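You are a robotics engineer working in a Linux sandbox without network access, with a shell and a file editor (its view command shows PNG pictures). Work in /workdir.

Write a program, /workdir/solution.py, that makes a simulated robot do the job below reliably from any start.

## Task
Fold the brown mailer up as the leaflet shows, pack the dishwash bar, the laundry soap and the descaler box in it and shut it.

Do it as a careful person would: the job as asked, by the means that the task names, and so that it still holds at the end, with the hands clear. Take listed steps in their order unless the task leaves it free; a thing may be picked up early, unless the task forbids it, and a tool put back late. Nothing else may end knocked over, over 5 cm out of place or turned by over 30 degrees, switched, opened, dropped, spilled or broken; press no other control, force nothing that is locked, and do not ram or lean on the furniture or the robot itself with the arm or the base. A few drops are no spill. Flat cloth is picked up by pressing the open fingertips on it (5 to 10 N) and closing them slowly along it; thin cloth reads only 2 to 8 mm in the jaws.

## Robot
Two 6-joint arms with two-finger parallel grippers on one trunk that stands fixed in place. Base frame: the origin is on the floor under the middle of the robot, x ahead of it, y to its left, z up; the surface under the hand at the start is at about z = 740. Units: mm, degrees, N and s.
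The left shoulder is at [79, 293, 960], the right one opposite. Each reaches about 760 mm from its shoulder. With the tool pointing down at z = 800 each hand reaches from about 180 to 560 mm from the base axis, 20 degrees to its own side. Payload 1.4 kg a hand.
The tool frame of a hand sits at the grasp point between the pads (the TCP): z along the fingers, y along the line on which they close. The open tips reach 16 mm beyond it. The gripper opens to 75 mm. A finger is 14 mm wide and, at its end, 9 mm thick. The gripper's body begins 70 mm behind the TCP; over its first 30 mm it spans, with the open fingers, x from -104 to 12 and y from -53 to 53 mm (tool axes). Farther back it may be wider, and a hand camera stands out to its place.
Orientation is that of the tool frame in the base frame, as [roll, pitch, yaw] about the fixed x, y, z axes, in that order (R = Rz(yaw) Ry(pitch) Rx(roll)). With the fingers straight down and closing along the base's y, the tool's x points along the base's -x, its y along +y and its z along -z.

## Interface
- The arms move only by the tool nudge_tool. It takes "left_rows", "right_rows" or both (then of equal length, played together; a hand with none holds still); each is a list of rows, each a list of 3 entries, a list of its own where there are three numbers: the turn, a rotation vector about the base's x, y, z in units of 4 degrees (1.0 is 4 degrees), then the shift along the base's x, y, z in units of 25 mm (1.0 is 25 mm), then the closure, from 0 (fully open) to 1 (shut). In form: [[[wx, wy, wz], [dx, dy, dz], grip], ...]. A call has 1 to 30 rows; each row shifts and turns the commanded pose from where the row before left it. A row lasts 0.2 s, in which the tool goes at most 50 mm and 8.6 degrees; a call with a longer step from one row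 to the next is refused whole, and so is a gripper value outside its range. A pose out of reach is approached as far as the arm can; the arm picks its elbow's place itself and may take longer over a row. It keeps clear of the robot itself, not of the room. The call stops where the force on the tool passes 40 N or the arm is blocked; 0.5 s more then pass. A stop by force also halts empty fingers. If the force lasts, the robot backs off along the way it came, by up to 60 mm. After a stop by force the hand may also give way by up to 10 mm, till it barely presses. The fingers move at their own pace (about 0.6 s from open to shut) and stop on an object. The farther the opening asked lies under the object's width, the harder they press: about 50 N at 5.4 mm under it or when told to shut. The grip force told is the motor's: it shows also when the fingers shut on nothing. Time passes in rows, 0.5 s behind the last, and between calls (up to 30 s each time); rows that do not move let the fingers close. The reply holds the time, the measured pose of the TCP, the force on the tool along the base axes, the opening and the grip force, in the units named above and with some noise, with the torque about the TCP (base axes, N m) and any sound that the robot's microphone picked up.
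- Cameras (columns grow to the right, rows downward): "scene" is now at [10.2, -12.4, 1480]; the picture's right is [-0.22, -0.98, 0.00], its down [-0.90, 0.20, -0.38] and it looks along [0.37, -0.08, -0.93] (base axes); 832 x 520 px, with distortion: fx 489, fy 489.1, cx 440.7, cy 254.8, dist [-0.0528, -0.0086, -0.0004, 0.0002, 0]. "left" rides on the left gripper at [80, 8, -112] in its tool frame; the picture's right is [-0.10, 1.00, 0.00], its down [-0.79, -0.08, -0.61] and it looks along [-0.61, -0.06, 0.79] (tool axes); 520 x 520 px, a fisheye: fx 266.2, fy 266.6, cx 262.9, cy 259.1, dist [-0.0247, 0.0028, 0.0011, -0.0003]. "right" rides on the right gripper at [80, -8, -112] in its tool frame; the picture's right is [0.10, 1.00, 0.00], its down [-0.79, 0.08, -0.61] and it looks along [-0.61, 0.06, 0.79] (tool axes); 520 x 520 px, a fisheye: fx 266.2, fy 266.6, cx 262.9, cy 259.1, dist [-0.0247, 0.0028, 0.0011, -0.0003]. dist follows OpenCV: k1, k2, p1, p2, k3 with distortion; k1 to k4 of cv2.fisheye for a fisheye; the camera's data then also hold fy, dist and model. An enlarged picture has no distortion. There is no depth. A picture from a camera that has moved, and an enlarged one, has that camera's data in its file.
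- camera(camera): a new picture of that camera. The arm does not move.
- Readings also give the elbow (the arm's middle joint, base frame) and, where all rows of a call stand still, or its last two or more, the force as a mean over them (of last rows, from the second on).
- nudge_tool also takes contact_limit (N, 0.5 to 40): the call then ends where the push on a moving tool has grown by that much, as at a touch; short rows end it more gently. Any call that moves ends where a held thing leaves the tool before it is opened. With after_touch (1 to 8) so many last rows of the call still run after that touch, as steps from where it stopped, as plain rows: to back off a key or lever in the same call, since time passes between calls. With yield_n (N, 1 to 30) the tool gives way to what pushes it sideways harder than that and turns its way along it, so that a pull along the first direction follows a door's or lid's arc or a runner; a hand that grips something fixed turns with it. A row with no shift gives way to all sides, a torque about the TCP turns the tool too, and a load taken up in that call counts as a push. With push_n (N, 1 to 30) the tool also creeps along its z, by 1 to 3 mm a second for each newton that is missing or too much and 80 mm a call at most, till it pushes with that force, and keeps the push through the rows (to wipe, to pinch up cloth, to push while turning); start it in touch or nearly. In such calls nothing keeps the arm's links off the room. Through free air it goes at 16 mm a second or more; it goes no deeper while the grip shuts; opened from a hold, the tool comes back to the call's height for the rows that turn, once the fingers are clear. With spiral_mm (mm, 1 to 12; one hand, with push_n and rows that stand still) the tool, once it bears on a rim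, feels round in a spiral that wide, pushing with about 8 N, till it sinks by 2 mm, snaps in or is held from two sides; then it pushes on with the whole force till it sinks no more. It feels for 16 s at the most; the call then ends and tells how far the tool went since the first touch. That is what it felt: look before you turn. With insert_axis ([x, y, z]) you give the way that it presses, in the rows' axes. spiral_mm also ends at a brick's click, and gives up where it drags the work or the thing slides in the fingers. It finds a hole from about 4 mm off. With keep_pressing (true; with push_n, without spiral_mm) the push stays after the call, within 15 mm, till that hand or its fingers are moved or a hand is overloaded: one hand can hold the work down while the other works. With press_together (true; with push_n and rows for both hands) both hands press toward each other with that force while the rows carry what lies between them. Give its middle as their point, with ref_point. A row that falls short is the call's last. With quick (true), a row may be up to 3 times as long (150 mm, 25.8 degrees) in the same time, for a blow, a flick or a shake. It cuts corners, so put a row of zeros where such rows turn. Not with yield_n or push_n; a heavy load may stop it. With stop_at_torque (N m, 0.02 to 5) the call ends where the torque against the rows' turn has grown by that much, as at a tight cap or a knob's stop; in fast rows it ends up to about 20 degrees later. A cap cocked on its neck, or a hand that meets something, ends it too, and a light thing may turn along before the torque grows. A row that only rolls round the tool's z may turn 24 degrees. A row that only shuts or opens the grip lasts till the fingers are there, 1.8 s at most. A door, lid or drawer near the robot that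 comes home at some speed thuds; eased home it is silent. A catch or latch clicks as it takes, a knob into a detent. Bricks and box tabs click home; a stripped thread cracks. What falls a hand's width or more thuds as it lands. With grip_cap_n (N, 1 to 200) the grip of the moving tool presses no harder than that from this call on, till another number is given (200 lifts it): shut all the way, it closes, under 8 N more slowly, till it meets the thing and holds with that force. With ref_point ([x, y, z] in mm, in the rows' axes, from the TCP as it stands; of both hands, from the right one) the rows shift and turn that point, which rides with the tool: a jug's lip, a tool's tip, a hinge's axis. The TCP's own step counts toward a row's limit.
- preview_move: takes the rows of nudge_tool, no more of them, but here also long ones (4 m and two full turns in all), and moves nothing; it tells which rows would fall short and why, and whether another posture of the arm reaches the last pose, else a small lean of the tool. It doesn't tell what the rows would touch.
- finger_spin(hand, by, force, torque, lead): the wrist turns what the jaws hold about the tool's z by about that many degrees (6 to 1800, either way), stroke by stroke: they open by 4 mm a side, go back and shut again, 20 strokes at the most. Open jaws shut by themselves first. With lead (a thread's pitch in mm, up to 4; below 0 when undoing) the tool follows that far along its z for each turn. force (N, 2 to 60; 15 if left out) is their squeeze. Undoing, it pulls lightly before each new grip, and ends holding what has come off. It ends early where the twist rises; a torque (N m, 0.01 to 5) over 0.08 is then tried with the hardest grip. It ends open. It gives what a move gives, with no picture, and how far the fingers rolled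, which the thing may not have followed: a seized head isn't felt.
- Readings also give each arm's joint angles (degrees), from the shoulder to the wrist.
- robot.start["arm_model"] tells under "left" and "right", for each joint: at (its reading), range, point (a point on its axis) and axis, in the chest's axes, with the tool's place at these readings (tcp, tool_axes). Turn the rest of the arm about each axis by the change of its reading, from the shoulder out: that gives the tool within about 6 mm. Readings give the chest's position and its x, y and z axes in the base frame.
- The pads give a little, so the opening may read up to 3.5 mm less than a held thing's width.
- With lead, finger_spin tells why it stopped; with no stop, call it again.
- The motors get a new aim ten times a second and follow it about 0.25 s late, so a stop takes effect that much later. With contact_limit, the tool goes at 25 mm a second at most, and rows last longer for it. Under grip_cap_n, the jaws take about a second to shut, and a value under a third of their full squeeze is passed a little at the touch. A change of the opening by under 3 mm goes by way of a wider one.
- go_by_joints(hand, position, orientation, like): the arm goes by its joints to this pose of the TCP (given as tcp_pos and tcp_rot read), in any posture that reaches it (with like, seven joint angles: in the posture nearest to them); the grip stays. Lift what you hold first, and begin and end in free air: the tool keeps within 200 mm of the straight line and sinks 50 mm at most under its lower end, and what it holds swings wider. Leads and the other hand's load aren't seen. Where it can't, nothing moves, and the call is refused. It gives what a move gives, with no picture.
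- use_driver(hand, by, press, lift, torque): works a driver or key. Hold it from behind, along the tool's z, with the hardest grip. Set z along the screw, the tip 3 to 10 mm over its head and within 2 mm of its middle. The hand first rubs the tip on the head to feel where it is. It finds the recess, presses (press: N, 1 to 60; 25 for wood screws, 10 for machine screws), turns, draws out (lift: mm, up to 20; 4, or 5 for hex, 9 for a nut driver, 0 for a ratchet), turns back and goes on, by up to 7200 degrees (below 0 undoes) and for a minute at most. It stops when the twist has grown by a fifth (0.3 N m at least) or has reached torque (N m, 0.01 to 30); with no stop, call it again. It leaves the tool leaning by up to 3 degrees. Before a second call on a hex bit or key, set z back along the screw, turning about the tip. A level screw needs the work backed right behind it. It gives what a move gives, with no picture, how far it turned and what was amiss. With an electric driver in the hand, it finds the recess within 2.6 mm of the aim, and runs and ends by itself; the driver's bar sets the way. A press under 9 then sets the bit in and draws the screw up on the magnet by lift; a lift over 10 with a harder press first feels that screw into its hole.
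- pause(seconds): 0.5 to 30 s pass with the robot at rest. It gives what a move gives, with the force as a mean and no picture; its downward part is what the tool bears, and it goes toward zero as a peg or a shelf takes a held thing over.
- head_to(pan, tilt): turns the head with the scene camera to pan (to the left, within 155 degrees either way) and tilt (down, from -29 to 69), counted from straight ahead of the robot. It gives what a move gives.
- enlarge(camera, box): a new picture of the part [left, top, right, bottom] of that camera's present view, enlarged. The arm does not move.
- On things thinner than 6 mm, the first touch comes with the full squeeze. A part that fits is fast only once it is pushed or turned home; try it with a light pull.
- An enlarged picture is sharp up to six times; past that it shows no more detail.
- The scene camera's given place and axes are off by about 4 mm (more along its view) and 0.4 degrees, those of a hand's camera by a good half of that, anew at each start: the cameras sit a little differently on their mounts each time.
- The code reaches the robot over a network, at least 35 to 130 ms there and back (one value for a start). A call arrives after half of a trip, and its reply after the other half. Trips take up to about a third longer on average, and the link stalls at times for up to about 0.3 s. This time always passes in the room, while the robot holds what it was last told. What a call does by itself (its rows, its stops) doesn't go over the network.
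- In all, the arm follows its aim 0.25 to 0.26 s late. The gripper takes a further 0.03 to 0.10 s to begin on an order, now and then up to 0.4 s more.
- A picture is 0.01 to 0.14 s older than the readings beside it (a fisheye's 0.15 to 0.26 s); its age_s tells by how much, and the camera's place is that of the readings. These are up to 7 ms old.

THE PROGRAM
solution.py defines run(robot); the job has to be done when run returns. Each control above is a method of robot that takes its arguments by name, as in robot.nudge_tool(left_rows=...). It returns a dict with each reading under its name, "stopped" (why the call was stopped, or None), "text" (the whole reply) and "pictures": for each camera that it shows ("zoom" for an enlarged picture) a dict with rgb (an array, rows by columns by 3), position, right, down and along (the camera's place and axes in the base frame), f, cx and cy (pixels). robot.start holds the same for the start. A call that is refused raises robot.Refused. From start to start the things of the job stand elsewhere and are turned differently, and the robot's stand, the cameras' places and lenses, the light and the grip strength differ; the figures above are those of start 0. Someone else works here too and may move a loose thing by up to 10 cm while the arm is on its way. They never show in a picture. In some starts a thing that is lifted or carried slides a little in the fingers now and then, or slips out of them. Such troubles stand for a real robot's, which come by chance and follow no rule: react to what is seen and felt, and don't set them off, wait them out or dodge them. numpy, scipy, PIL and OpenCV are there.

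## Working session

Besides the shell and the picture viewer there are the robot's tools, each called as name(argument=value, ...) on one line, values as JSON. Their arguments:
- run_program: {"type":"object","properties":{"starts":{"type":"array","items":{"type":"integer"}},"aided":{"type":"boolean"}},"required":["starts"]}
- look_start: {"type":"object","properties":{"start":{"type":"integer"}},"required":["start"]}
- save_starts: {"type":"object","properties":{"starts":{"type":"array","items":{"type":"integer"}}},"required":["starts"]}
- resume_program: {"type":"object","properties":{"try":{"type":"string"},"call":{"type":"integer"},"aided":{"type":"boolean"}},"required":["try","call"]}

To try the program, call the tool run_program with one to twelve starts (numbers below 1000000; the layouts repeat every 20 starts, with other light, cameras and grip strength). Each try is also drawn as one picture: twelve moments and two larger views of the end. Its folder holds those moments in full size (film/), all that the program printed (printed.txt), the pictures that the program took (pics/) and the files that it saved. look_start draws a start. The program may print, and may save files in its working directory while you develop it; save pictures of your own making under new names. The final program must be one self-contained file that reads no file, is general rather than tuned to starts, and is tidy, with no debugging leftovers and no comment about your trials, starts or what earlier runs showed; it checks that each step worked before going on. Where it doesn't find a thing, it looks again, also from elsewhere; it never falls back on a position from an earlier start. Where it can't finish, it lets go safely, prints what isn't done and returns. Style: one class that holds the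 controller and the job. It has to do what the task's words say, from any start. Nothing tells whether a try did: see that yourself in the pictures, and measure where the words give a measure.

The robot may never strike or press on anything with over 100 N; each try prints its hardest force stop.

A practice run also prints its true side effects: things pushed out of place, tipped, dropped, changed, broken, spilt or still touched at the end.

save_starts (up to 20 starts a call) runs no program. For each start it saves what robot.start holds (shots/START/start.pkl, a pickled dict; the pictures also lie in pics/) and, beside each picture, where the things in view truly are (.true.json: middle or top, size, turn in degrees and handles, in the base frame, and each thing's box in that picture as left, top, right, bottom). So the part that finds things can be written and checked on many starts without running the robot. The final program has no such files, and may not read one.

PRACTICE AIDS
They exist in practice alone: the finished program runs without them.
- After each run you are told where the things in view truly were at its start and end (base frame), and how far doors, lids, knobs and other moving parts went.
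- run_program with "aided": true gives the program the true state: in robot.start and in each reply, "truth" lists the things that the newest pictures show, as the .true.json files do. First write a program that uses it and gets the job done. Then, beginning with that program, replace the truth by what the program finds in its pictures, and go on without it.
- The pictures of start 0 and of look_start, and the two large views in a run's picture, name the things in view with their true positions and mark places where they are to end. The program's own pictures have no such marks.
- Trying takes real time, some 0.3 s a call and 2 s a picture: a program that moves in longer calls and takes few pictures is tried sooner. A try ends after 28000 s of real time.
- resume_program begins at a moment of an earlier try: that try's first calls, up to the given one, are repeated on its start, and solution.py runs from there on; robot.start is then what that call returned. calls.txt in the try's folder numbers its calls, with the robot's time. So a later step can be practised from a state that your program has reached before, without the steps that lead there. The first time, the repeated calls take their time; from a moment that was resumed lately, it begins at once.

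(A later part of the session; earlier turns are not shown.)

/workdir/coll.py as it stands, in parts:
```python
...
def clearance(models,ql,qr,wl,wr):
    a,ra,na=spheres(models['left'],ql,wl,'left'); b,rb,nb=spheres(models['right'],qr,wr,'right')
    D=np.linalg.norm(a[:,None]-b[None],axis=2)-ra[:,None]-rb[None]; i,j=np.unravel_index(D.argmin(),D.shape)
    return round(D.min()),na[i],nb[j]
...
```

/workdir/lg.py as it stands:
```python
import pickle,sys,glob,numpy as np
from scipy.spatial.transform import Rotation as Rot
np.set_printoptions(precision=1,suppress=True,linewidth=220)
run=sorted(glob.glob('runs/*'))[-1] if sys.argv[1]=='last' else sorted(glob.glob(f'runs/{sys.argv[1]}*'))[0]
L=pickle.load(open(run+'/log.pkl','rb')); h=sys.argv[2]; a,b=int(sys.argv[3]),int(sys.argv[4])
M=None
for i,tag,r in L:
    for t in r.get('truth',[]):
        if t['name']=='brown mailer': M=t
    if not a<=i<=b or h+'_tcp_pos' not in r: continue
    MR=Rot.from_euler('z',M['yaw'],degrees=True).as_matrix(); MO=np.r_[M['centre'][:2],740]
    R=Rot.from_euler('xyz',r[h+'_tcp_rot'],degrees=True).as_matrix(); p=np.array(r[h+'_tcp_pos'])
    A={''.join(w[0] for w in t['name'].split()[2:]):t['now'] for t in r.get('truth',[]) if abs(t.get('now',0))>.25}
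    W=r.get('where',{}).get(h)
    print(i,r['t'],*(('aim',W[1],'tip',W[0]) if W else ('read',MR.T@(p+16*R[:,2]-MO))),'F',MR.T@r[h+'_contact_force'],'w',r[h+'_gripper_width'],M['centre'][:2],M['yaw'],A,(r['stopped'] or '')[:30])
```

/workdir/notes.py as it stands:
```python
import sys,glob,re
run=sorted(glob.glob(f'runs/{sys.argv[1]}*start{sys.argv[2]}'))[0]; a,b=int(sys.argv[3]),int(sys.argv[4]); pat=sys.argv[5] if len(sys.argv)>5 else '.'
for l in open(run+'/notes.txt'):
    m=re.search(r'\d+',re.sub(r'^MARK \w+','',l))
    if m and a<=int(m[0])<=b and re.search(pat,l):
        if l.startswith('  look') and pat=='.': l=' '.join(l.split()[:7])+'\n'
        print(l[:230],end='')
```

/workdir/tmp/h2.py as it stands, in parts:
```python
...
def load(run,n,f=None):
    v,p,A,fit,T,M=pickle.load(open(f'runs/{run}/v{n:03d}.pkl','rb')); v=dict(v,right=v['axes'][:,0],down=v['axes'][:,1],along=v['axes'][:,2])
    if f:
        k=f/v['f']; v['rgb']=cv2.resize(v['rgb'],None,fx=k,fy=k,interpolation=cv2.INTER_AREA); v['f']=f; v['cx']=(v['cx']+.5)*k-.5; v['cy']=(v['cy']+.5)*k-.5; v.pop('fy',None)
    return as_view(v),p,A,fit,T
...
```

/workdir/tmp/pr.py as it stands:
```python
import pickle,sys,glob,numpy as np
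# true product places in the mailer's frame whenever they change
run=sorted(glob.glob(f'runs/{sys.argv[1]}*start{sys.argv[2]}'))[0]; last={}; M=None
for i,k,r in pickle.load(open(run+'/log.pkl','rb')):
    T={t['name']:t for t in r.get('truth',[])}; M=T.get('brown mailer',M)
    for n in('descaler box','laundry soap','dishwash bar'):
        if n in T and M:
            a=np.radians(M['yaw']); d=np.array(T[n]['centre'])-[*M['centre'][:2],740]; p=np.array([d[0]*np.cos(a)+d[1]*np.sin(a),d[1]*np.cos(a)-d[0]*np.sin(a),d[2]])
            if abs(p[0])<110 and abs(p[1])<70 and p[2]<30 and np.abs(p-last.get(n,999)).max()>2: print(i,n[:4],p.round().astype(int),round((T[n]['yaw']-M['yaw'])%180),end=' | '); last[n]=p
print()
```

View /workdir/runs/121_start37/film.png

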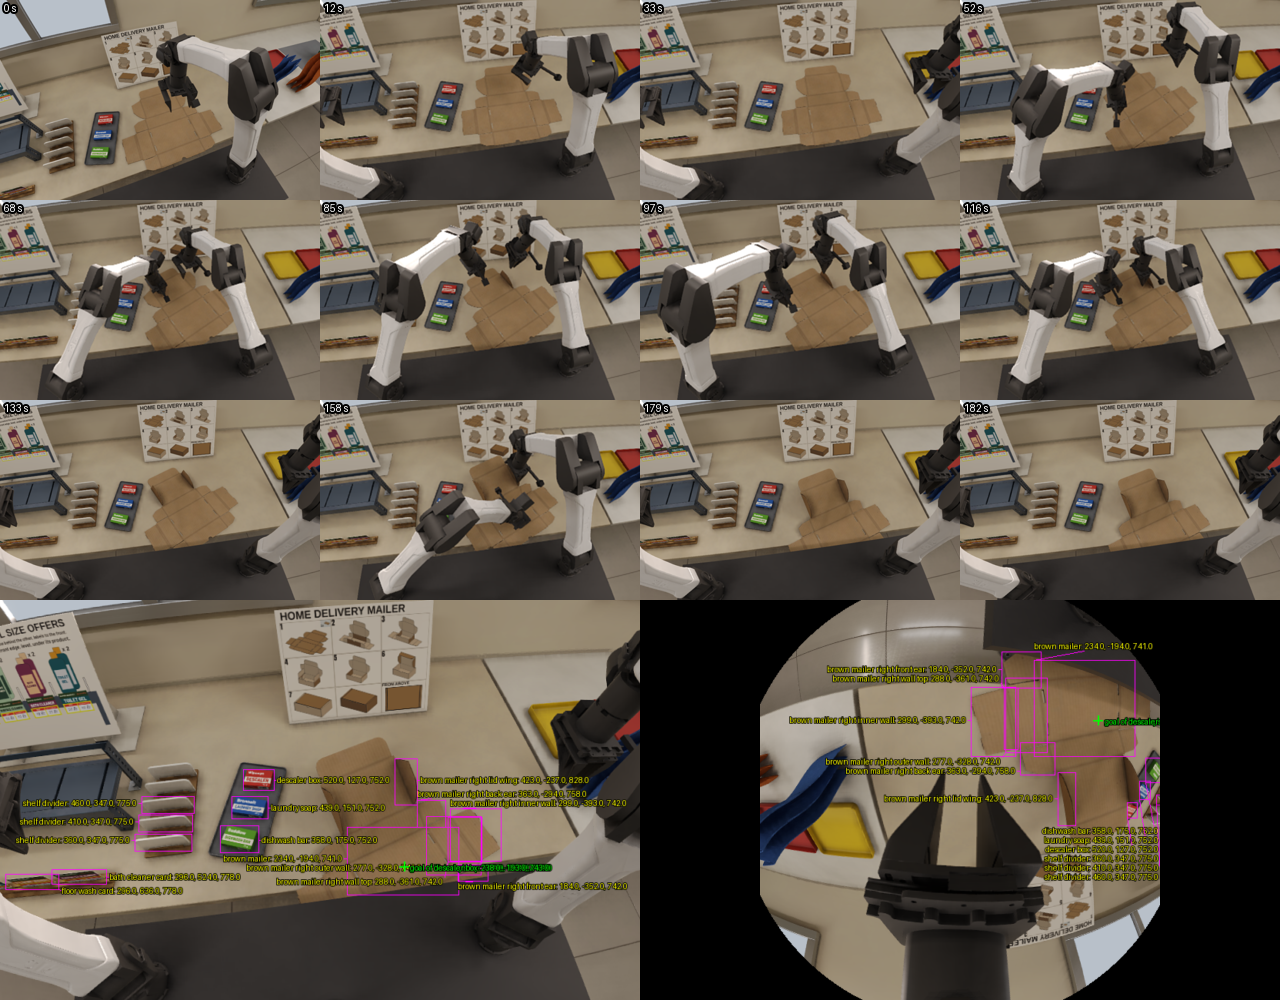

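```bash
cd /workdir; python3 lg.py 121_start25 right 101 116 | cut -c1-200; python3 lg.py 120_start24 right 127 142 | cut -c1-200; python3 lg.py 121_start37 right 100 103 | cut -c1-200;  python3 lg.py 121_start37 right 120 128 | cut -c1-200; python3 lg.py 121_start37 left 120 128 | cut -c1-200; python3 - <<'E'
import pickle,coll,numpy as np
M=pickle.load(open('shots/17/start.pkl','rb'))['arm_model']
for run,a,b in (('121_start37',104,120),('121_start25',103,114)):
  for n,k,r in pickle.load(open(f'runs/{run}/log.pkl','rb')):
    if a<=n<=b and 'left_joint angles' in r: print(run,n,coll.clearance(M,*[np.array(r[h+'_joint angles'])[coll.J] for h in('left','right')],0,2),r['right_joint angles'],r['right_tcp_rot'],r['right_moment'], 'meet' in r['text'])
E
```

```text
102 146.8 aim [ 98.  158.   10.5] tip [ 97.9 159.6  10.6] F [-0.3  0.6  0.6] w 59.7 [309.0, -192.0] -57.0 {'rlw': 94.7, 'row': 0.4} 
103 148.1 aim [ 98.  158.   10.5] tip [ 96.4 158.4   8.9] F [ 1.   3.  -0.5] w 2.1 [309.0, -192.0] -57.0 {'rlw': 89.9, 'row': 0.4} 
104 149.1 aim [ 95.5 142.4  35.1] tip [ 97.6 154.8  28.1] F [ 2.1  6.7 -7.5] w 2.1 [309.0, -192.0] -57.0 {'rlw': 90.8, 'bw': 13.0, 'l': -6.5, 'row': 0.4, 'tf': -0.9} 
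105 150.2 aim [ 94.5 127.1  51. ] tip [ 98.1 148.7  44.5] F [ 1.4  6.5 -8.5] w 2.1 [309.0, -192.0] -57.0 {'rlw': 90.5, 'bw': 26.1, 'l': -14.0, 'row': 0.4, 'tf': -0.9} 
106 151.2 aim [ 93.1 108.9  62.3] tip [ 98.2 140.1  56. ] F [-0.2  2.  -8.3] w 2.1 [309.0, -192.0] -57.0 {'rlw': 90.5, 'bw': 39.3, 'l': -26.3, 'row': 0.4, 'tf': -0.9} 
107 152.3 aim [91.6 89.3 71. ] tip [ 98.6 129.1  66.4] F [ 1.2  8.5 -6.8] w 2.1 [309.0, -192.0] -57.0 {'rlw': 90.7, 'bw': 52.1, 'l': -38.4, 'row': 0.4, 'tf': -0.9} 
108 153.3 aim [90.5 71.3 77. ] tip [ 98.7 116.8  73.5] F [ 1.1  8.6 -2.6] w 2.1 [309.0, -192.0] -57.0 {'rlw': 90.8, 'bw': 64.5, 'l': -49.6, 'row': 0.4, 'tf': -0.9} 
109 154.4 aim [89.5 54.3 79.5] tip [ 98.8 102.5  77.7] F [0.5 9.1 0.9] w 2.1 [309.0, -192.0] -57.0 {'rlw': 90.9, 'bw': 77.9, 'l': -62.7, 'row': 0.4, 'tf': -0.9} 
110 155.4 aim [88.2 35.6 78.8] tip [98.2 80.5 77.6] F [0.9 6.8 1.6] w 2.1 [309.0, -192.0] -57.0 {'rlw': 91.0, 'bw': 98.2, 'l': -84.2, 'row': 0.4, 'tf': -0.9} 
111 156.4 aim [88.1 22.9 68.1] tip [97.8 57.1 71.1] F [2.5 8.1 2.4] w 2.1 [309.0, -192.0] -57.0 {'rlw': 91.2, 'bw': 121.1, 'l': -103.0, 'row': 0.4, 'llw': 94.4} 
112 157.3 aim [89.1 30.3 63.8] tip [97.4 52.1 68. ] F [0.4 4.5 6.1] w 2.1 [309.0, -192.0] -57.0 {'rlw': 90.9, 'bw': 126.8, 'l': -106.8, 'row': 0.3, 'llw': 94.4} 
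113 159.3 aim [89.1 30.3 63.8] tip [95.5 49.8 67.8] F [0.3 2.4 6. ] w 2.1 [307.0, -191.0] -57.0 {'rlw': 90.3, 'l': -107.9, 'bw': 127.4, 'llw': 94.3, 'tf': -0.9} 
114 160.4 aim [88.4 18.4 57.7] tip [94.5 36.6 63.1] F [0.4 3.  8.7] w 2.1 [301.0, -192.0] -57.0 {'rlw': 90.1, 'rbe': -1.1, 'l': -112.8, 'llw': 94.3, 'bw': 136.2, 'lbe': -1.1, 'tf': -0.9} 
115 167.0 read [95.8 39.1 52.9] F [-0.7 -0.3 12.9] w 2.1 [301.0, -192.0] -57.0 {'rlw': 90.1, 'rbe': -22.1, 'l': -123.1, 'bw': 145.8, 'llw': 94.3, 'lbe': -22.1, 'tf': -0.9} 
116 169.9 aim [96.4 90.3 78.6] tip [95.2 91.7 78.8] F [-0.7 -2.7 -1.7] w 2.1 [301.0, -195.0] -57.0 {'rlw': 89.7, 'rbe': -7.5, 'l': -70.1, 'bw': 84.4, 'llw': 94.3, 'lbe': -7.5, 'tf': -0.9} 
128 167.5 aim [ 98.  158.   10.5] tip [ 99.  159.3  14.1] F [1.  0.1 0.5] w 60.5 [327.0, -159.0] -58.0 {'rlw': 92.9} 
129 168.6 read [ 90.5 165.5  14.4] F [0.4 2.  0.4] w 1.7 [328.0, -160.0] -58.0 {'rlw': 90.1} stopped in row 1 (left hand): 
130 169.9 aim [ 98.  158.   10.5] tip [ 98.4 157.6  12.2] F [1.4 5.  4.4] w 1.7 [328.0, -160.0] -58.0 {'rlw': 90.2, 'l': 0.3} 
131 171.2 aim [ 98.  143.7  37.1] tip [ 99.3 152.6  32.5] F [ 0.7  5.5 -6.2] w 1.7 [328.0, -160.0] -58.0 {'rlw': 90.5, 'bw': 13.6, 'l': -6.4, 'tf': -1.0} 
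132 172.1 aim [ 97.  126.4  53.4] tip [ 99.8 145.7  49.7] F [ 1.7  8.9 -9.7] w 1.7 [328.0, -160.0] -58.0 {'rlw': 90.7, 'bw': 27.1, 'l': -14.4, 'tf': -1.0} 
133 173.1 aim [ 95.7 105.6  64.5] tip [ 99.9 135.5  62.9] F [ 1.4  8.1 -7.1] w 1.7 [328.0, -160.0] -58.0 {'rlw': 90.7, 'bw': 41.5, 'l': -27.8, 'tf': -1.0} 
134 174.2 aim [94.3 82.6 72.9] tip [100.5 122.6  72.4] F [-0.4  7.2 -5.3] w 1.7 [328.0, -160.0] -58.0 {'rlw': 90.8, 'bw': 55.6, 'l': -41.1, 'tf': -1.0} 
135 175.1 aim [93.3 63.  77.5] tip [100.9 108.   79.9] F [ 1.5 10.4 -1.5] w 1.7 [328.0, -161.0] -58.0 {'rlw': 90.7, 'bw': 69.5, 'l': -54.0, 'tf': -1.0} 
136 176.1 aim [92.2 42.3 78.4] tip [100.9  90.   83.5] F [1.1 9.3 1.2] w 1.7 [328.0, -161.0] -58.0 {'rlw': 90.7, 'bw': 86.1, 'l': -70.3, 'tf': -1.0} 
137 177.6 aim [91.6 25.6 73.9] tip [100.5  61.7  77.9] F [1.6 6.8 2.1] w 1.7 [328.0, -161.0] -58.0 {'rlw': 90.7, 'bw': 113.3, 'l': -99.0} 
138 178.6 aim [92.2 31.8 67.1] tip [99.7 51.4 73. ] F [1.4 3.2 6.9] w 1.7 [328.0, -161.0] -58.0 {'rlw': 91.1, 'bw': 124.6, 'l': -107.6, 'llw': 92.6} 
139 180.6 aim [92.2 31.8 67.1] tip [98.  49.3 72.4] F [0.7 1.9 7. ] w 1.7 [326.0, -159.0] -59.0 {'rlw': 90.6, 'l': -108.8, 'bw': 125.3, 'llw': 92.6, 'tf': -1.0} 
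140 181.7 aim [90.9 11.3 56.8] tip [98.3 32.5 67.2] F [-0.8  1.2 12.2] w 1.7 [323.0, -160.0] -59.0 {'rlw': 90.3, 'rbe': -2.1, 'l': -113.1, 'llw': 92.6, 'bw': 137.4, 'lbe': -2.1} 
141 188.3 read [93.3 38.5 65.6] F [ 0.4  0.5 13.2] w 1.7 [323.0, -160.0] -59.0 {'rlw': 90.3, 'rbe': -19.3, 'l': -121.0, 'llw': 92.6, 'bw': 144.9, 'lbe': -19.3} 
142 191.2 aim [98.4 85.3 81.5] tip [98.4 83.2 83.5] F [-1.5 -2.6  0.5] w 1.7 [314.0, -168.0] -59.0 {'rlw': 90.1, 'rbe': -6.0, 'l': -66.3, 'bw': 81.1, 'llw': 92.6, 'lbe': -6.0, 'tf': -1.0} 
100 148.0 aim [ 98.  158.   80.5] tip [ 97.7 159.5  83.2] F [-0.5 -4.6  1.3] w 59.4 [328.0, -178.0] -66.0 {'rlw': 93.3} 
102 149.3 aim [ 98.  158.   10.5] tip [ 97.6 158.4  14.2] F [-0.8  0.9  0.6] w 59.4 [328.0, -178.0] -66.0 {'rlw': 93.3} 
103 150.4 read [ 91.4 162.2  16.3] F [ 0.4 -4.3  0.4] w 1.9 [330.0, -179.0] -66.0 {'rlw': 90.2, 'bw': 0.4, 'l': -0.3} stopped in row 1 (left hand): 
120 168.0 aim [88.7 -6.6 68.4] tip [97.6 70.7 80.7] F [-1.5  9.1 18.9] w 1.8 [329.0, -179.0] -66.0 {'rlw': 89.3, 'bw': 71.6, 'l': -11.8} 
121 169.2 aim [88.7 -6.6 68.4] tip [85.1  8.  68. ] F [-0.1  2.4  3.6] w 2.1 [235.0, -194.0] -72.0 {'bw': 40.1, 'rlw': 85.7, 'l': 4.5, 'llw': 93.8} 
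122 170.5 aim [85.1  8.  68. ] tip [83.9  7.2 66.2] F [-0.3 -1.  -0.6] w 25.0 [234.0, -194.0] -72.0 {'bw': 32.2, 'rlw': 85.7, 'l': -3.4, 'llw': 93.8} 
123 171.8 aim [ 87.9   0.8 127.5] tip [ 85.9  -0.6 125.7] F [-0.4  0.3 -1. ] w 25.0 [234.0, -194.0] -72.0 {'bw': 32.2, 'l': -3.4, 'rlw': 85.7, 'llw': 93.8} 
124 173.0 aim [ 87.9   0.8 127.5] tip [ 86.8  -0.1 126.2] F [-0.1 -0.2 -1.3] w 25.0 [234.0, -194.0] -72.0 {'rlw': 85.7, 'l': -3.4, 'llw': 93.8, 'bw': 32.2} 
125 173.9 aim [ 86.8  -0.1 150. ] tip [ 86.1  -1.1 147.5] F [-0.2 -0.3 -0.5] w 25.0 [234.0, -194.0] -72.0 {'rlw': 85.7, 'l': -3.4, 'llw': 93.8, 'bw': 32.2} 
126 178.7 aim [ 243.4 -174.4  245.2] tip [ 243.2 -174.6  244. ] F [-2.2 -1.8 -2.3] w 25.0 [234.0, -194.0] -72.0 {'rlw': 85.7} 
120 168.0 aim [21.5 15.8  0.6] tip [28.5 15.8  8.2] F [-5.1 -2.2 11.3] w 0.1 [329.0, -179.0] -66.0 {'rlw': 89.3, 'bw': 71.6, 'l': -11.8} 
121 169.2 aim [-6.9 15.4 53.5] tip [-14.3   9.7  44.4] F [ 3.  -0.9  0. ] w 0.1 [235.0, -194.0] -72.0 {'bw': 40.1, 'rlw': 85.7, 'l': 4.5, 'llw': 93.8} 
122 170.5 aim [-6.9 15.4 53.5] tip [-14.7  12.7  44.6] F [ 2.1  0.7 -1.1] w 0.1 [234.0, -194.0] -72.0 {'bw': 32.2, 'rlw': 85.7, 'l': -3.4, 'llw': 93.8} 
123 171.8 aim [-6.9 15.4 53.5] tip [-14.7  12.8  44.6] F [ 2.4  0.5 -0.4] w 0.1 [234.0, -194.0] -72.0 {'bw': 32.2, 'l': -3.4, 'rlw': 85.7, 'llw': 93.8} 
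124 173.0 aim [-14.7  12.8 150. ] tip [-24.3  11.8 140.9] F [-1.6 -0.4 -0.2] w 0.1 [234.0, -194.0] -72.0 {'rlw': 85.7, 'l': -3.4, 'llw': 93.8, 'bw': 32.2} 
125 173.9 aim [-24.3  11.8 140.9] tip [-24.2  11.8 141. ] F [-0.5  0.1 -1.3] w 0.1 [234.0, -194.0] -72.0 {'rlw': 85.7, 'l': -3.4, 'llw': 93.8, 'bw': 32.2} 
126 178.7 aim [-619.3  218.1  238.6] tip [-620.3  219.7  238.9] F [-0.7  0.3 -0.4] w 0.1 [234.0, -194.0] -72.0 {'rlw': 85.7} 
121_start37 104 (81, 'j5', 'fore') [14.8, 67.3, 0.0, 48.3, 64.5, 92.6, -12.5] [-177.4, -0.6, -152.8] [-0.02, 0.14, -0.01] False
121_start37 105 (78, 'cam', 'body') [14.3, 55.7, 0.0, 65.3, 53.2, 91.6, -12.9] [-177.1, 5.4, -152.8] [0.05, -0.22, -0.01] False
121_start37 106 (72, 'cam', 'body') [13.5, 46.0, 0.0, 78.8, 43.5, 90.1, -13.6] [-177.1, 11.4, -152.6] [0.18, -0.41, -0.05] False
121_start37 107 (70, 'cam', 'body') [13.3, 42.4, 0.0, 82.5, 42.7, 90.1, -13.9] [-176.9, 12.0, -152.5] [0.18, -0.46, -0.05] False
121_start37 108 (69, 'cam', 'body') [12.9, 38.5, 0.0, 87.1, 41.4, 89.7, -14.3] [-177.0, 12.7, -152.5] [0.22, -0.46, -0.03] False
121_start37 109 (71, 'cam', 'body') [12.5, 34.8, 0.0, 91.6, 39.7, 89.6, -14.6] [-176.9, 13.6, -152.5] [0.24, -0.46, -0.06] False
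121_start37 110 (71, 'j5', 'cam') [12.2, 31.6, 0.0, 95.9, 37.4, 89.4, -14.8] [-176.6, 14.7, -152.5] [0.28, -0.47, -0.05] False
121_start37 111 (70, 'j5', 'cam') [11.7, 29.6, 0.0, 98.7, 36.0, 88.9, -15.2] [-176.9, 15.4, -152.5] [0.24, -0.47, -0.05] False
121_start37 112 (69, 'j5', 'cam') [11.4, 27.6, 0.0, 101.5, 35.4, 88.8, -15.5] [-176.9, 15.2, -152.5] [0.34, -0.49, -0.04] False
121_start37 113 (68, 'j5', 'cam') [11.1, 25.6, 0.0, 105.1, 32.0, 88.1, -15.9] [-176.9, 17.1, -152.3] [0.28, -0.44, -0.03] False
121_start37 114 (68, 'j5', 'cam') [10.9, 25.2, 0.0, 105.8, 31.8, 88.0, -15.8] [-177.1, 17.0, -152.5] [0.28, -0.5, -0.02] False
121_start37 115 (68, 'j5', 'cam') [10.6, 23.4, 0.0, 108.8, 29.4, 87.6, -16.2] [-177.0, 18.3, -152.3] [0.3, -0.44, -0.06] False
121_start37 116 (69, 'j5', 'cam') [10.0, 21.2, 0.0, 112.5, 26.5, 86.8, -16.5] [-177.2, 19.9, -152.4] [0.31, -0.47, -0.01] False
121_start37 117 (67, 'j5', 'body') [9.5, 18.9, 0.0, 116.6, 22.2, 85.7, -17.1] [-177.1, 22.7, -152.1] [0.33, -0.44, -0.02] False
121_start37 118 (67, 'j5', 'body') [9.5, 18.9, 0.0, 116.6, 22.2, 85.7, -17.0] [-177.1, 22.6, -152.1] [0.36, -0.5, 0.01] False
121_start37 119 (67, 'j5', 'body') [9.5, 18.9, 0.0, 116.6, 22.2, 85.7, -17.0] [-177.1, 22.6, -152.1] [0.37, -0.44, 0.01] False
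121_start37 120 (60, 'body', 'body') [9.5, 18.8, 0.0, 116.7, 22.0, 85.7, -17.0] [-177.1, 22.7, -152.1] [0.36, -0.47, -0.02] False
121_start25 103 (86, 'j5', 'fore') [16.1, 66.7, 0.0, 51.6, 64.9, 89.2, -16.1] [178.3, -2.8, -147.7] [0.01, 0.01, -0.03] False
121_start25 104 (88, 'cam', 'body') [15.5, 55.4, 0.0, 68.0, 53.4, 88.1, -16.5] [179.1, 3.6, -148.0] [0.1, -0.22, -0.05] False
121_start25 105 (84, 'cam', 'body') [14.4, 46.9, 0.0, 79.5, 45.3, 86.2, -17.3] [178.9, 9.1, -148.0] [0.23, -0.36, -0.01] False
121_start25 106 (83, 'cam', 'body') [14.0, 43.5, 0.0, 82.8, 44.9, 85.9, -17.7] [178.9, 9.7, -148.1] [0.36, -0.52, -0.04] False
121_start25 107 (84, 'cam', 'body') [13.5, 39.8, 0.0, 86.8, 43.9, 85.8, -18.2] [179.1, 10.4, -148.0] [0.32, -0.44, -0.07] False
121_start25 108 (81, 'j5', 'cam') [12.8, 35.8, 0.0, 91.8, 41.9, 85.5, -18.8] [179.2, 11.4, -148.1] [0.22, -0.37, -0.06] False
121_start25 109 (77, 'j5', 'cam') [12.1, 32.6, 0.0, 96.0, 40.8, 85.3, -19.5] [179.2, 11.6, -148.1] [0.21, -0.31, -0.06] False
121_start25 110 (74, 'j5', 'cam') [11.2, 29.6, 0.0, 100.9, 40.1, 85.6, -20.4] [179.2, 10.4, -148.1] [0.22, -0.33, -0.08] False
121_start25 111 (71, 'body', 'body') [9.2, 22.8, 0.0, 113.1, 30.8, 83.9, -22.1] [179.4, 14.6, -148.1] [0.18, -0.2, -0.09] False
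121_start25 112 (67, 'j5', 'body') [8.3, 20.9, 0.0, 116.9, 27.2, 82.4, -22.8] [179.0, 16.8, -148.1] [0.07, -0.13, -0.06] False
121_start25 113 (116, 'j5', 'fore') [8.2, 20.9, 0.0, 117.0, 27.8, 82.2, -22.7] [178.5, 16.3, -148.3] [0.05, -0.1, -0.03] False
121_start25 114 (116, 'j5', 'fore') [6.4, 16.5, 0.0, 125.0, 20.6, 79.9, -24.0] [178.3, 20.4, -148.3] [-0.01, 0.0, -0.05] False
```

```bash
cd /workdir; cat > tmp/zs.py <<'E'
import sys,glob,pickle,re,numpy as np
from scipy.spatial.transform import Rotation as Rot
for d in sorted(sum((glob.glob(f'runs/{r}_*') for r in sys.argv[1:]),[])):
    try: L=pickle.load(open(d+'/log.pkl','rb'))
    except Exception: continue
    S=[];A={}
    for n,k,r in L:
        for t in r.get('truth',[]):
            if 'now' in t: A[t['name'][13:]]=t['now']
            if t['name']=='brown mailer': M=t
        if 'where' in r: S.append((n,dict(A),r,M))
    i=next((i for i,s in enumerate(S) if s[1].get('back wall',0)>5),None)
    if not i: continue
    MR=Rot.from_euler('z',S[i][3]['yaw'],degrees=True).as_matrix()
    R=lambda s: MR.T@Rot.from_euler('xyz',s[2]['right_tcp_rot'],degrees=True).as_matrix()
    g=S[i-1]; out=[]
    for s in S[i:i+12]:
        rot=Rot.from_matrix(R(s)@R(g).T).as_rotvec(degrees=True)[0]
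        out.append('%d:%d'%(s[1]['back wall'],round(s[1]['back wall']+s[1]['lid']-rot)))
        if s[1]['back wall']>105: break
    print(d[5:],g[2]['where']['right'][0].round(),'F',g[2]['right_finger_force'],'w',g[2]['right_gripper_width'],*out)
E
python3 tmp/zs.py 117 118 119 120 121
```

```text
117_start13 [ 97. 157.   9.] F 51.6 w 1.8 12:0 25:0 38:0 51:1 66:1 79:1 101:1 128:1
117_start19 [ 99. 159.  11.] F 51.2 w 2.0 14:0 27:-1 42:0 62:0 82:1 101:1 102:1 102:1 132:0
117_start5 [ 96. 158.  12.] F 53.8 w 1.8 14:0 27:0 42:0 54:0 68:0 84:1 107:1
117_start6 [ 98. 156.  12.] F 53.3 w 2.1 14:0 29:0 45:1 62:1 82:1 107:1
117_start7 [ 98. 157.  11.] F 60.2 w 1.8 13:0 27:0 40:0 53:0 66:1 80:1 106:1
117_start8 [ 98. 159.  13.] F 50.6 w 1.9 15:0 31:0 47:0 65:1 86:1 108:1
118_start10 [ 97. 157.  11.] F 54.1 w 2.0 13:0 26:0 40:1 54:1 69:1 88:1 115:1
118_start11 [ 99. 158.  12.] F 54.7 w 1.7 13:0 28:0 43:1 60:1 79:1 102:1 104:1 103:1 135:0
118_start12 [ 98. 156.  10.] F 58.0 w 1.9 13:0 27:0 41:1 56:1 72:1 93:1 117:1
118_start14 [ 97. 156.   7.] F 55.6 w 2.1 12:0 25:0 38:0 50:1 63:1 78:1 104:1 130:1
118_start3 [ 97. 159.  11.] F 57.6 w 2.1 12:0 26:0 41:1 54:1 68:1 81:1 106:1
119_start11 [ 98. 157.  13.] F 54.6 w 1.9 14:0 30:0 47:1 65:1 86:1 108:1
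119_start15 [ 97. 154.  13.] F 54.5 w 1.9 15:0 32:0 48:1 67:1 89:1 113:1
119_start16 [ 96. 156.   6.] F 55.6 w 1.8 12:0 25:0 38:0 52:1 70:1 92:1 122:1
119_start17 [ 97. 155.  10.] F 50.3 w 2.0 14:0 27:0 42:1 55:1 71:1 93:1 116:1
119_start18 [ 98. 158.  10.] F 52.5 w 1.6 13:0 28:0 41:1 56:1 71:1 90:1 117:1
119_start9 [ 96. 152.  10.] F 58.4 w 1.9 13:0 26:0 38:0 49:0 62:1 73:1 90:1 119:1
120_start20 [ 98. 159.  11.] F 49.9 w 1.9 13:0 27:0 40:1 54:1 68:1 86:1 110:1
120_start21 [ 96. 158.  11.] F 58.0 w 1.7 13:0 28:0 42:0 58:1 73:1 93:1 115:1
120_start22 [ 98. 159.  13.] F 56.8 w 1.8 15:0 30:0 47:1 64:1 84:1 107:1
120_start24 [ 98. 158.  12.] F 58.7 w 1.7 13:1 27:1 41:1 55:1 69:1 86:1 113:1
120_start28 [ 99. 160.  12.] F 50.7 w 1.9 14:0 28:0 41:0 53:1 67:1 85:1 106:1
120_start30 [ 98. 155.  10.] F 53.6 w 2.1 14:0 28:0 44:1 58:1 74:1 93:1 124:1
120_start32 [100. 164.  10.] F 58.4 w 1.8 13:0 27:0 40:1 53:1 65:1 77:1 98:1 123:1
120_start39 [ 96. 157.  12.] F 50.8 w 1.8 14:0 26:-1 40:-1 60:1 79:1 102:1 104:1 104:1 134:0
121_start23 [ 97. 157.   8.] F 58.1 w 1.9 12:0 23:1 34:1 43:1 53:1 62:1 70:1 80:1 91:2 122:1
121_start25 [ 96. 158.   9.] F 53.7 w 2.1 13:0 26:0 39:1 52:1 64:1 77:1 98:1 121:1
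121_start29 [ 96. 157.   8.] F 57.6 w 1.6 13:0 26:0 37:0 48:1 57:1 65:1 73:1 99:1 127:1
121_start36 [ 96. 157.  14.] F 55.9 w 1.7 15:0 31:0 48:1 66:1 86:1 108:1
121_start37 [ 98. 159.  13.] F 50.3 w 1.9 12:0 26:1 36:4 46:9 54:13 60:16 64:18 69:24 68:27 68:29 69:32 71:36
121_start59 [ 96. 157.  11.] F 51.0 w 1.9 14:0 27:-1 43:0 63:1 81:1 101:1 101:1 101:1 131:0
```

```bash
cd /workdir; python3 notes.py 121 36 420 467 | grep -v ^look | cut -c1-200; python3 tmp/pr.py 121 36 | cut -c1-200; echo; python3 notes.py 121 23 238 295 | cut -c1-200; python3 lg.py 121_start23 right 246 256 | cut -c1-220
```

```text
424 lie 55,-6,91 -359,-131,19 -332,-212,22 M=(351,-104,-112,0)
426 seen (array([357.7, 280.2, 752. ]), 86.8201675415039) 0 [60. 38.] l:-359,-131,54 lag0,1,2 F1,0,0 w74.9 
427 follow [-1. -1. -0.] l:-360,-137,31 lag1,1,2 F0,1,-1 w65.2 
431 took l:-360,-137,7 lag1,1,1 F1,0,0 w44.1 
STOP 434 stopped in row 16 (left hand): the held thing left the tool; the commanded pose is now the measured one
436 over l:-6,-1,101 lag-1,1,1 F-2,-1,0 w0.0 
436 ! the laundry soap h l:-6,-1,101 lag-1,1,1 F-2,-1,0 w0.0 r:375,65,245 lag0,0,0 F0,1,1 w37.7 
443 lie 57,-3,91 -15,-16,90 -330,-208,22 
445 seen (array([272. , 283.5, 752. ]), 90.0) 0 [60. 60.] l:-331,-206,54 lag0,2,1 F-1,0,1 w75.2 
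446 follow [ 0. -1. -0.] l:-331,-214,31 lag0,1,2 F0,1,0 w69.8 
451 took l:-330,-215,8 lag0,1,0 F0,0,0 w49.1 
455 over l:-65,-3,105 lag0,0,1 F-1,0,0 w49.1 
456 follow [-0. -1. -0.] l:-64,-2,73 lag0,1,1 F-1,-1,1 w49.1 
459 down l:-62,-3,28 lag-4,0,2 F-3,-2,1 w49.0 
464 lie 53,-5,90 -5,-15,91 -66,-2,90 M=(352,-102,-113,0)
MARK packed 467 bw=87 fw=87 row=90 low=90 rbe=90 lbe=90 lfe=90 rwt=93 rlw=94 l=-68 llw=92 tf=-1 lwt=93 liw=87 riw=87 rfe=90 M=(352,-102,-113,0)
416 dish [57 -3 28] 90 | 417 dish [56 -3 15] 91 | 420 dish [58 -5 11] 90 | 434 laun [-13 -23  11] 89 | 460 desc [-62  -2  11] 91 | 460 laun [ -1 -21  11] 91 | 

look 238 scene 539 0.86 M 369,-87,-102
MARK lbe 238 fw=76 bw=73 lfe=90 lbe=96 rfe=-9 l=-71 rbe=-15 rlw=90 tf=-1 llw=94 M=(372,-82,-102,0)
look 241 left 426 0.84 M 369,-87,-102
245 press 3.0 l:-56,-30,2 lag17,5,14 F-1,-1,19 w0.2 bw=76 lbe=91 M=(376,-82,-103,0)
look 247 right 297 0.83 M 371,-87,-104
249 follow [-0. 23. -0.] r:152,-90,33 lag3,-30,3 F2,-7,6 w0.1 fw=53 bw=74 rfe=-4 M=(386,-78,-98,0)
250 follow [-0. 14. -0.] r:152,-81,34 lag3,-35,4 F1,-7,8 w0.1 fw=55 lfe=89 rfe=-5 M=(389,-77,-96,0)
251 follow [ 0. 10. -0.] r:152,-78,35 lag3,-36,5 F1,-10,12 w0.1 fw=57 rfe=-4 M=(390,-77,-96,0)
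251 ! the right hand is  l:-56,-30,2 lag16,9,14 F-2,2,20 w0.2 r:152,-78,35 lag3,-36,5 F1,-10,12 w0.1 
look 261 scene 487 0.85 M 402,-70,-89
look 262 scene 494 0.84 M 402,-70,-89
look 264 right 312 0.78 M 401,-72,-89
268 carry r:97,110,76 lag-7,10,5 F-2,4,8 w1.7 fw=68 bw=82 rfe=-7 l=-72 rbe=-16 rlw=88 llw=93 M=(382,-72,-98,0)
look 271 right 338 0.79 M 378,-77,-98
look 274 left 435 0.94 M 377,-81,-99
278 press 4.1 l:-56,-29,2 lag17,6,15 F-2,0,19 w0.2 bw=78
look 280 right 295 0.80 M 378,-79,-99
282 follow [-1. -0.  0.] r:153,-68,30 lag4,-7,0 F-1,-2,0 w0.0 fw=88 rfe=22
283 follow [-0.  1.  0.] r:146,-45,31 lag5,-7,-1 F2,-2,0 w0.0 fw=90 rfe=46
284 follow [ 2. -1. -0.] r:126,-29,33 lag4,-4,0 F1,-2,0 w0.0 rfe=73
285 follow [-1.  1.  0.] r:108,-27,33 lag6,-2,0 F2,-2,2 w0.0 fw=89 rfe=95
286 follow [-3.  5. -0.] r:90,-40,39 lag7,-3,0 F3,-1,0 w0.0 fw=78 rfe=125
287 follow [-2.  3. -0.] r:73,-56,38 lag6,-2,0 F0,2,0 w0.0 fw=73 rfe=158
287 right front ear r:73,-56,38 lag6,-2,0 F0,2,0 w0.0 
290 right front ear r:108,-45,99 lag0,0,0 F1,0,-1 w0.0 rfe=94
look 295 scene 525 0.83 M 378,-76,-99
MARK rfe 295 fw=73 bw=77 lfe=89 lbe=91 rfe=94 l=-72 rbe=-16 rlw=88 tf=-1 llw=93 M=(381,-71,-98,0)
246 349.1 aim [ 142.4 -115.2  100. ] tip [ 140.9 -115.8   98.7] F [-0.2  1.7  0.1] w 0.1 [376.0, -82.0] -103.0 {'lfe': 89.5, 'fw': 76.4, 'rfe': -8.7, 'lbe': 90.8, 'bw': 75.5} 
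248 350.9 aim [144.6 -95.2  22.2] tip [ 148.9 -115.6   24.9] F [ 0.2 -5.1  4.8] w 0.1 [378.0, -81.0] -102.0 {'rfe': -4.6, 'lfe': 89.5, 'fw': 51.1, 'lbe': 90.8, 'bw': 74.9, 'row': 0.3} 
249 352.1 aim [149.4 -60.1  30. ] tip [152.3 -90.1  32.9] F [ 1.2 -7.1  6.4] w 0.1 [386.0, -78.0] -98.0 {'rfe': -4.3, 'lfe': 89.5, 'fw': 52.9, 'lbe': 90.8, 'row': 0.3, 'bw': 73.6} 
250 352.8 aim [149.5 -46.5  30. ] tip [152.5 -81.3  33.9] F [ 0.5 -7.2  7.8] w 0.1 [389.0, -77.0] -96.0 {'rfe': -5.4, 'lfe': 89.4, 'fw': 55.2, 'lbe': 90.8, 'row': 0.4, 'bw': 73.8} 
251 353.6 aim [149.3 -42.   30.1] tip [152.2 -77.6  35.3] F [-0.3 -9.6 11.6] w 0.1 [390.0, -77.0] -96.0 {'rfe': -4.4, 'lfe': 89.4, 'fw': 57.4, 'lbe': 90.8, 'row': 0.4, 'bw': 73.9} 
252 354.6 aim [149.3 -42.   30.1] tip [153.1 -68.1  33.1] F [ 1.6 -3.2  8.8] w 0.1 [395.0, -75.0] -92.0 {'rfe': -5.9, 'lfe': 89.4, 'fw': 54.2, 'lbe': 90.8, 'bw': 74.5} 
253 355.7 aim [149.3 -42.   30.1] tip [148.7 -48.1  30.2] F [-0.1 -2.   2.2] w 0.1 [406.0, -65.0] -89.0 {'rfe': -6.8, 'lfe': 89.4, 'fw': 57.6, 'lbe': 90.8, 'bw': 78.3} 
254 356.7 aim [148.7 -48.1  30.2] tip [147.6 -49.7  29.6] F [0.  0.5 2.3] w 0.1 [406.0, -65.0] -89.0 {'rfe': -7.0, 'lfe': 89.4, 'fw': 58.4, 'lbe': 90.8, 'bw': 78.3} 
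255 357.8 aim [149.3 -48.3  90.2] tip [147.6 -48.2  88.4] F [-0.9 -1.5 -1.5] w 0.1 [406.0, -65.0] -89.0 {'lfe': 89.4, 'rfe': -7.4, 'fw': 68.1, 'lbe': 90.8, 'bw': 78.3} 
256 359.0 aim [149.3 -48.3  90.2] tip [147.6 -48.   88.4] F [-0.7  0.1 -1.1] w 0.1 [406.0, -65.0] -89.0 {'rfe': -7.4, 'lfe': 89.4, 'fw': 68.1, 'lbe': 90.8, 'bw': 78.3, 'llw': 93.4} 
```

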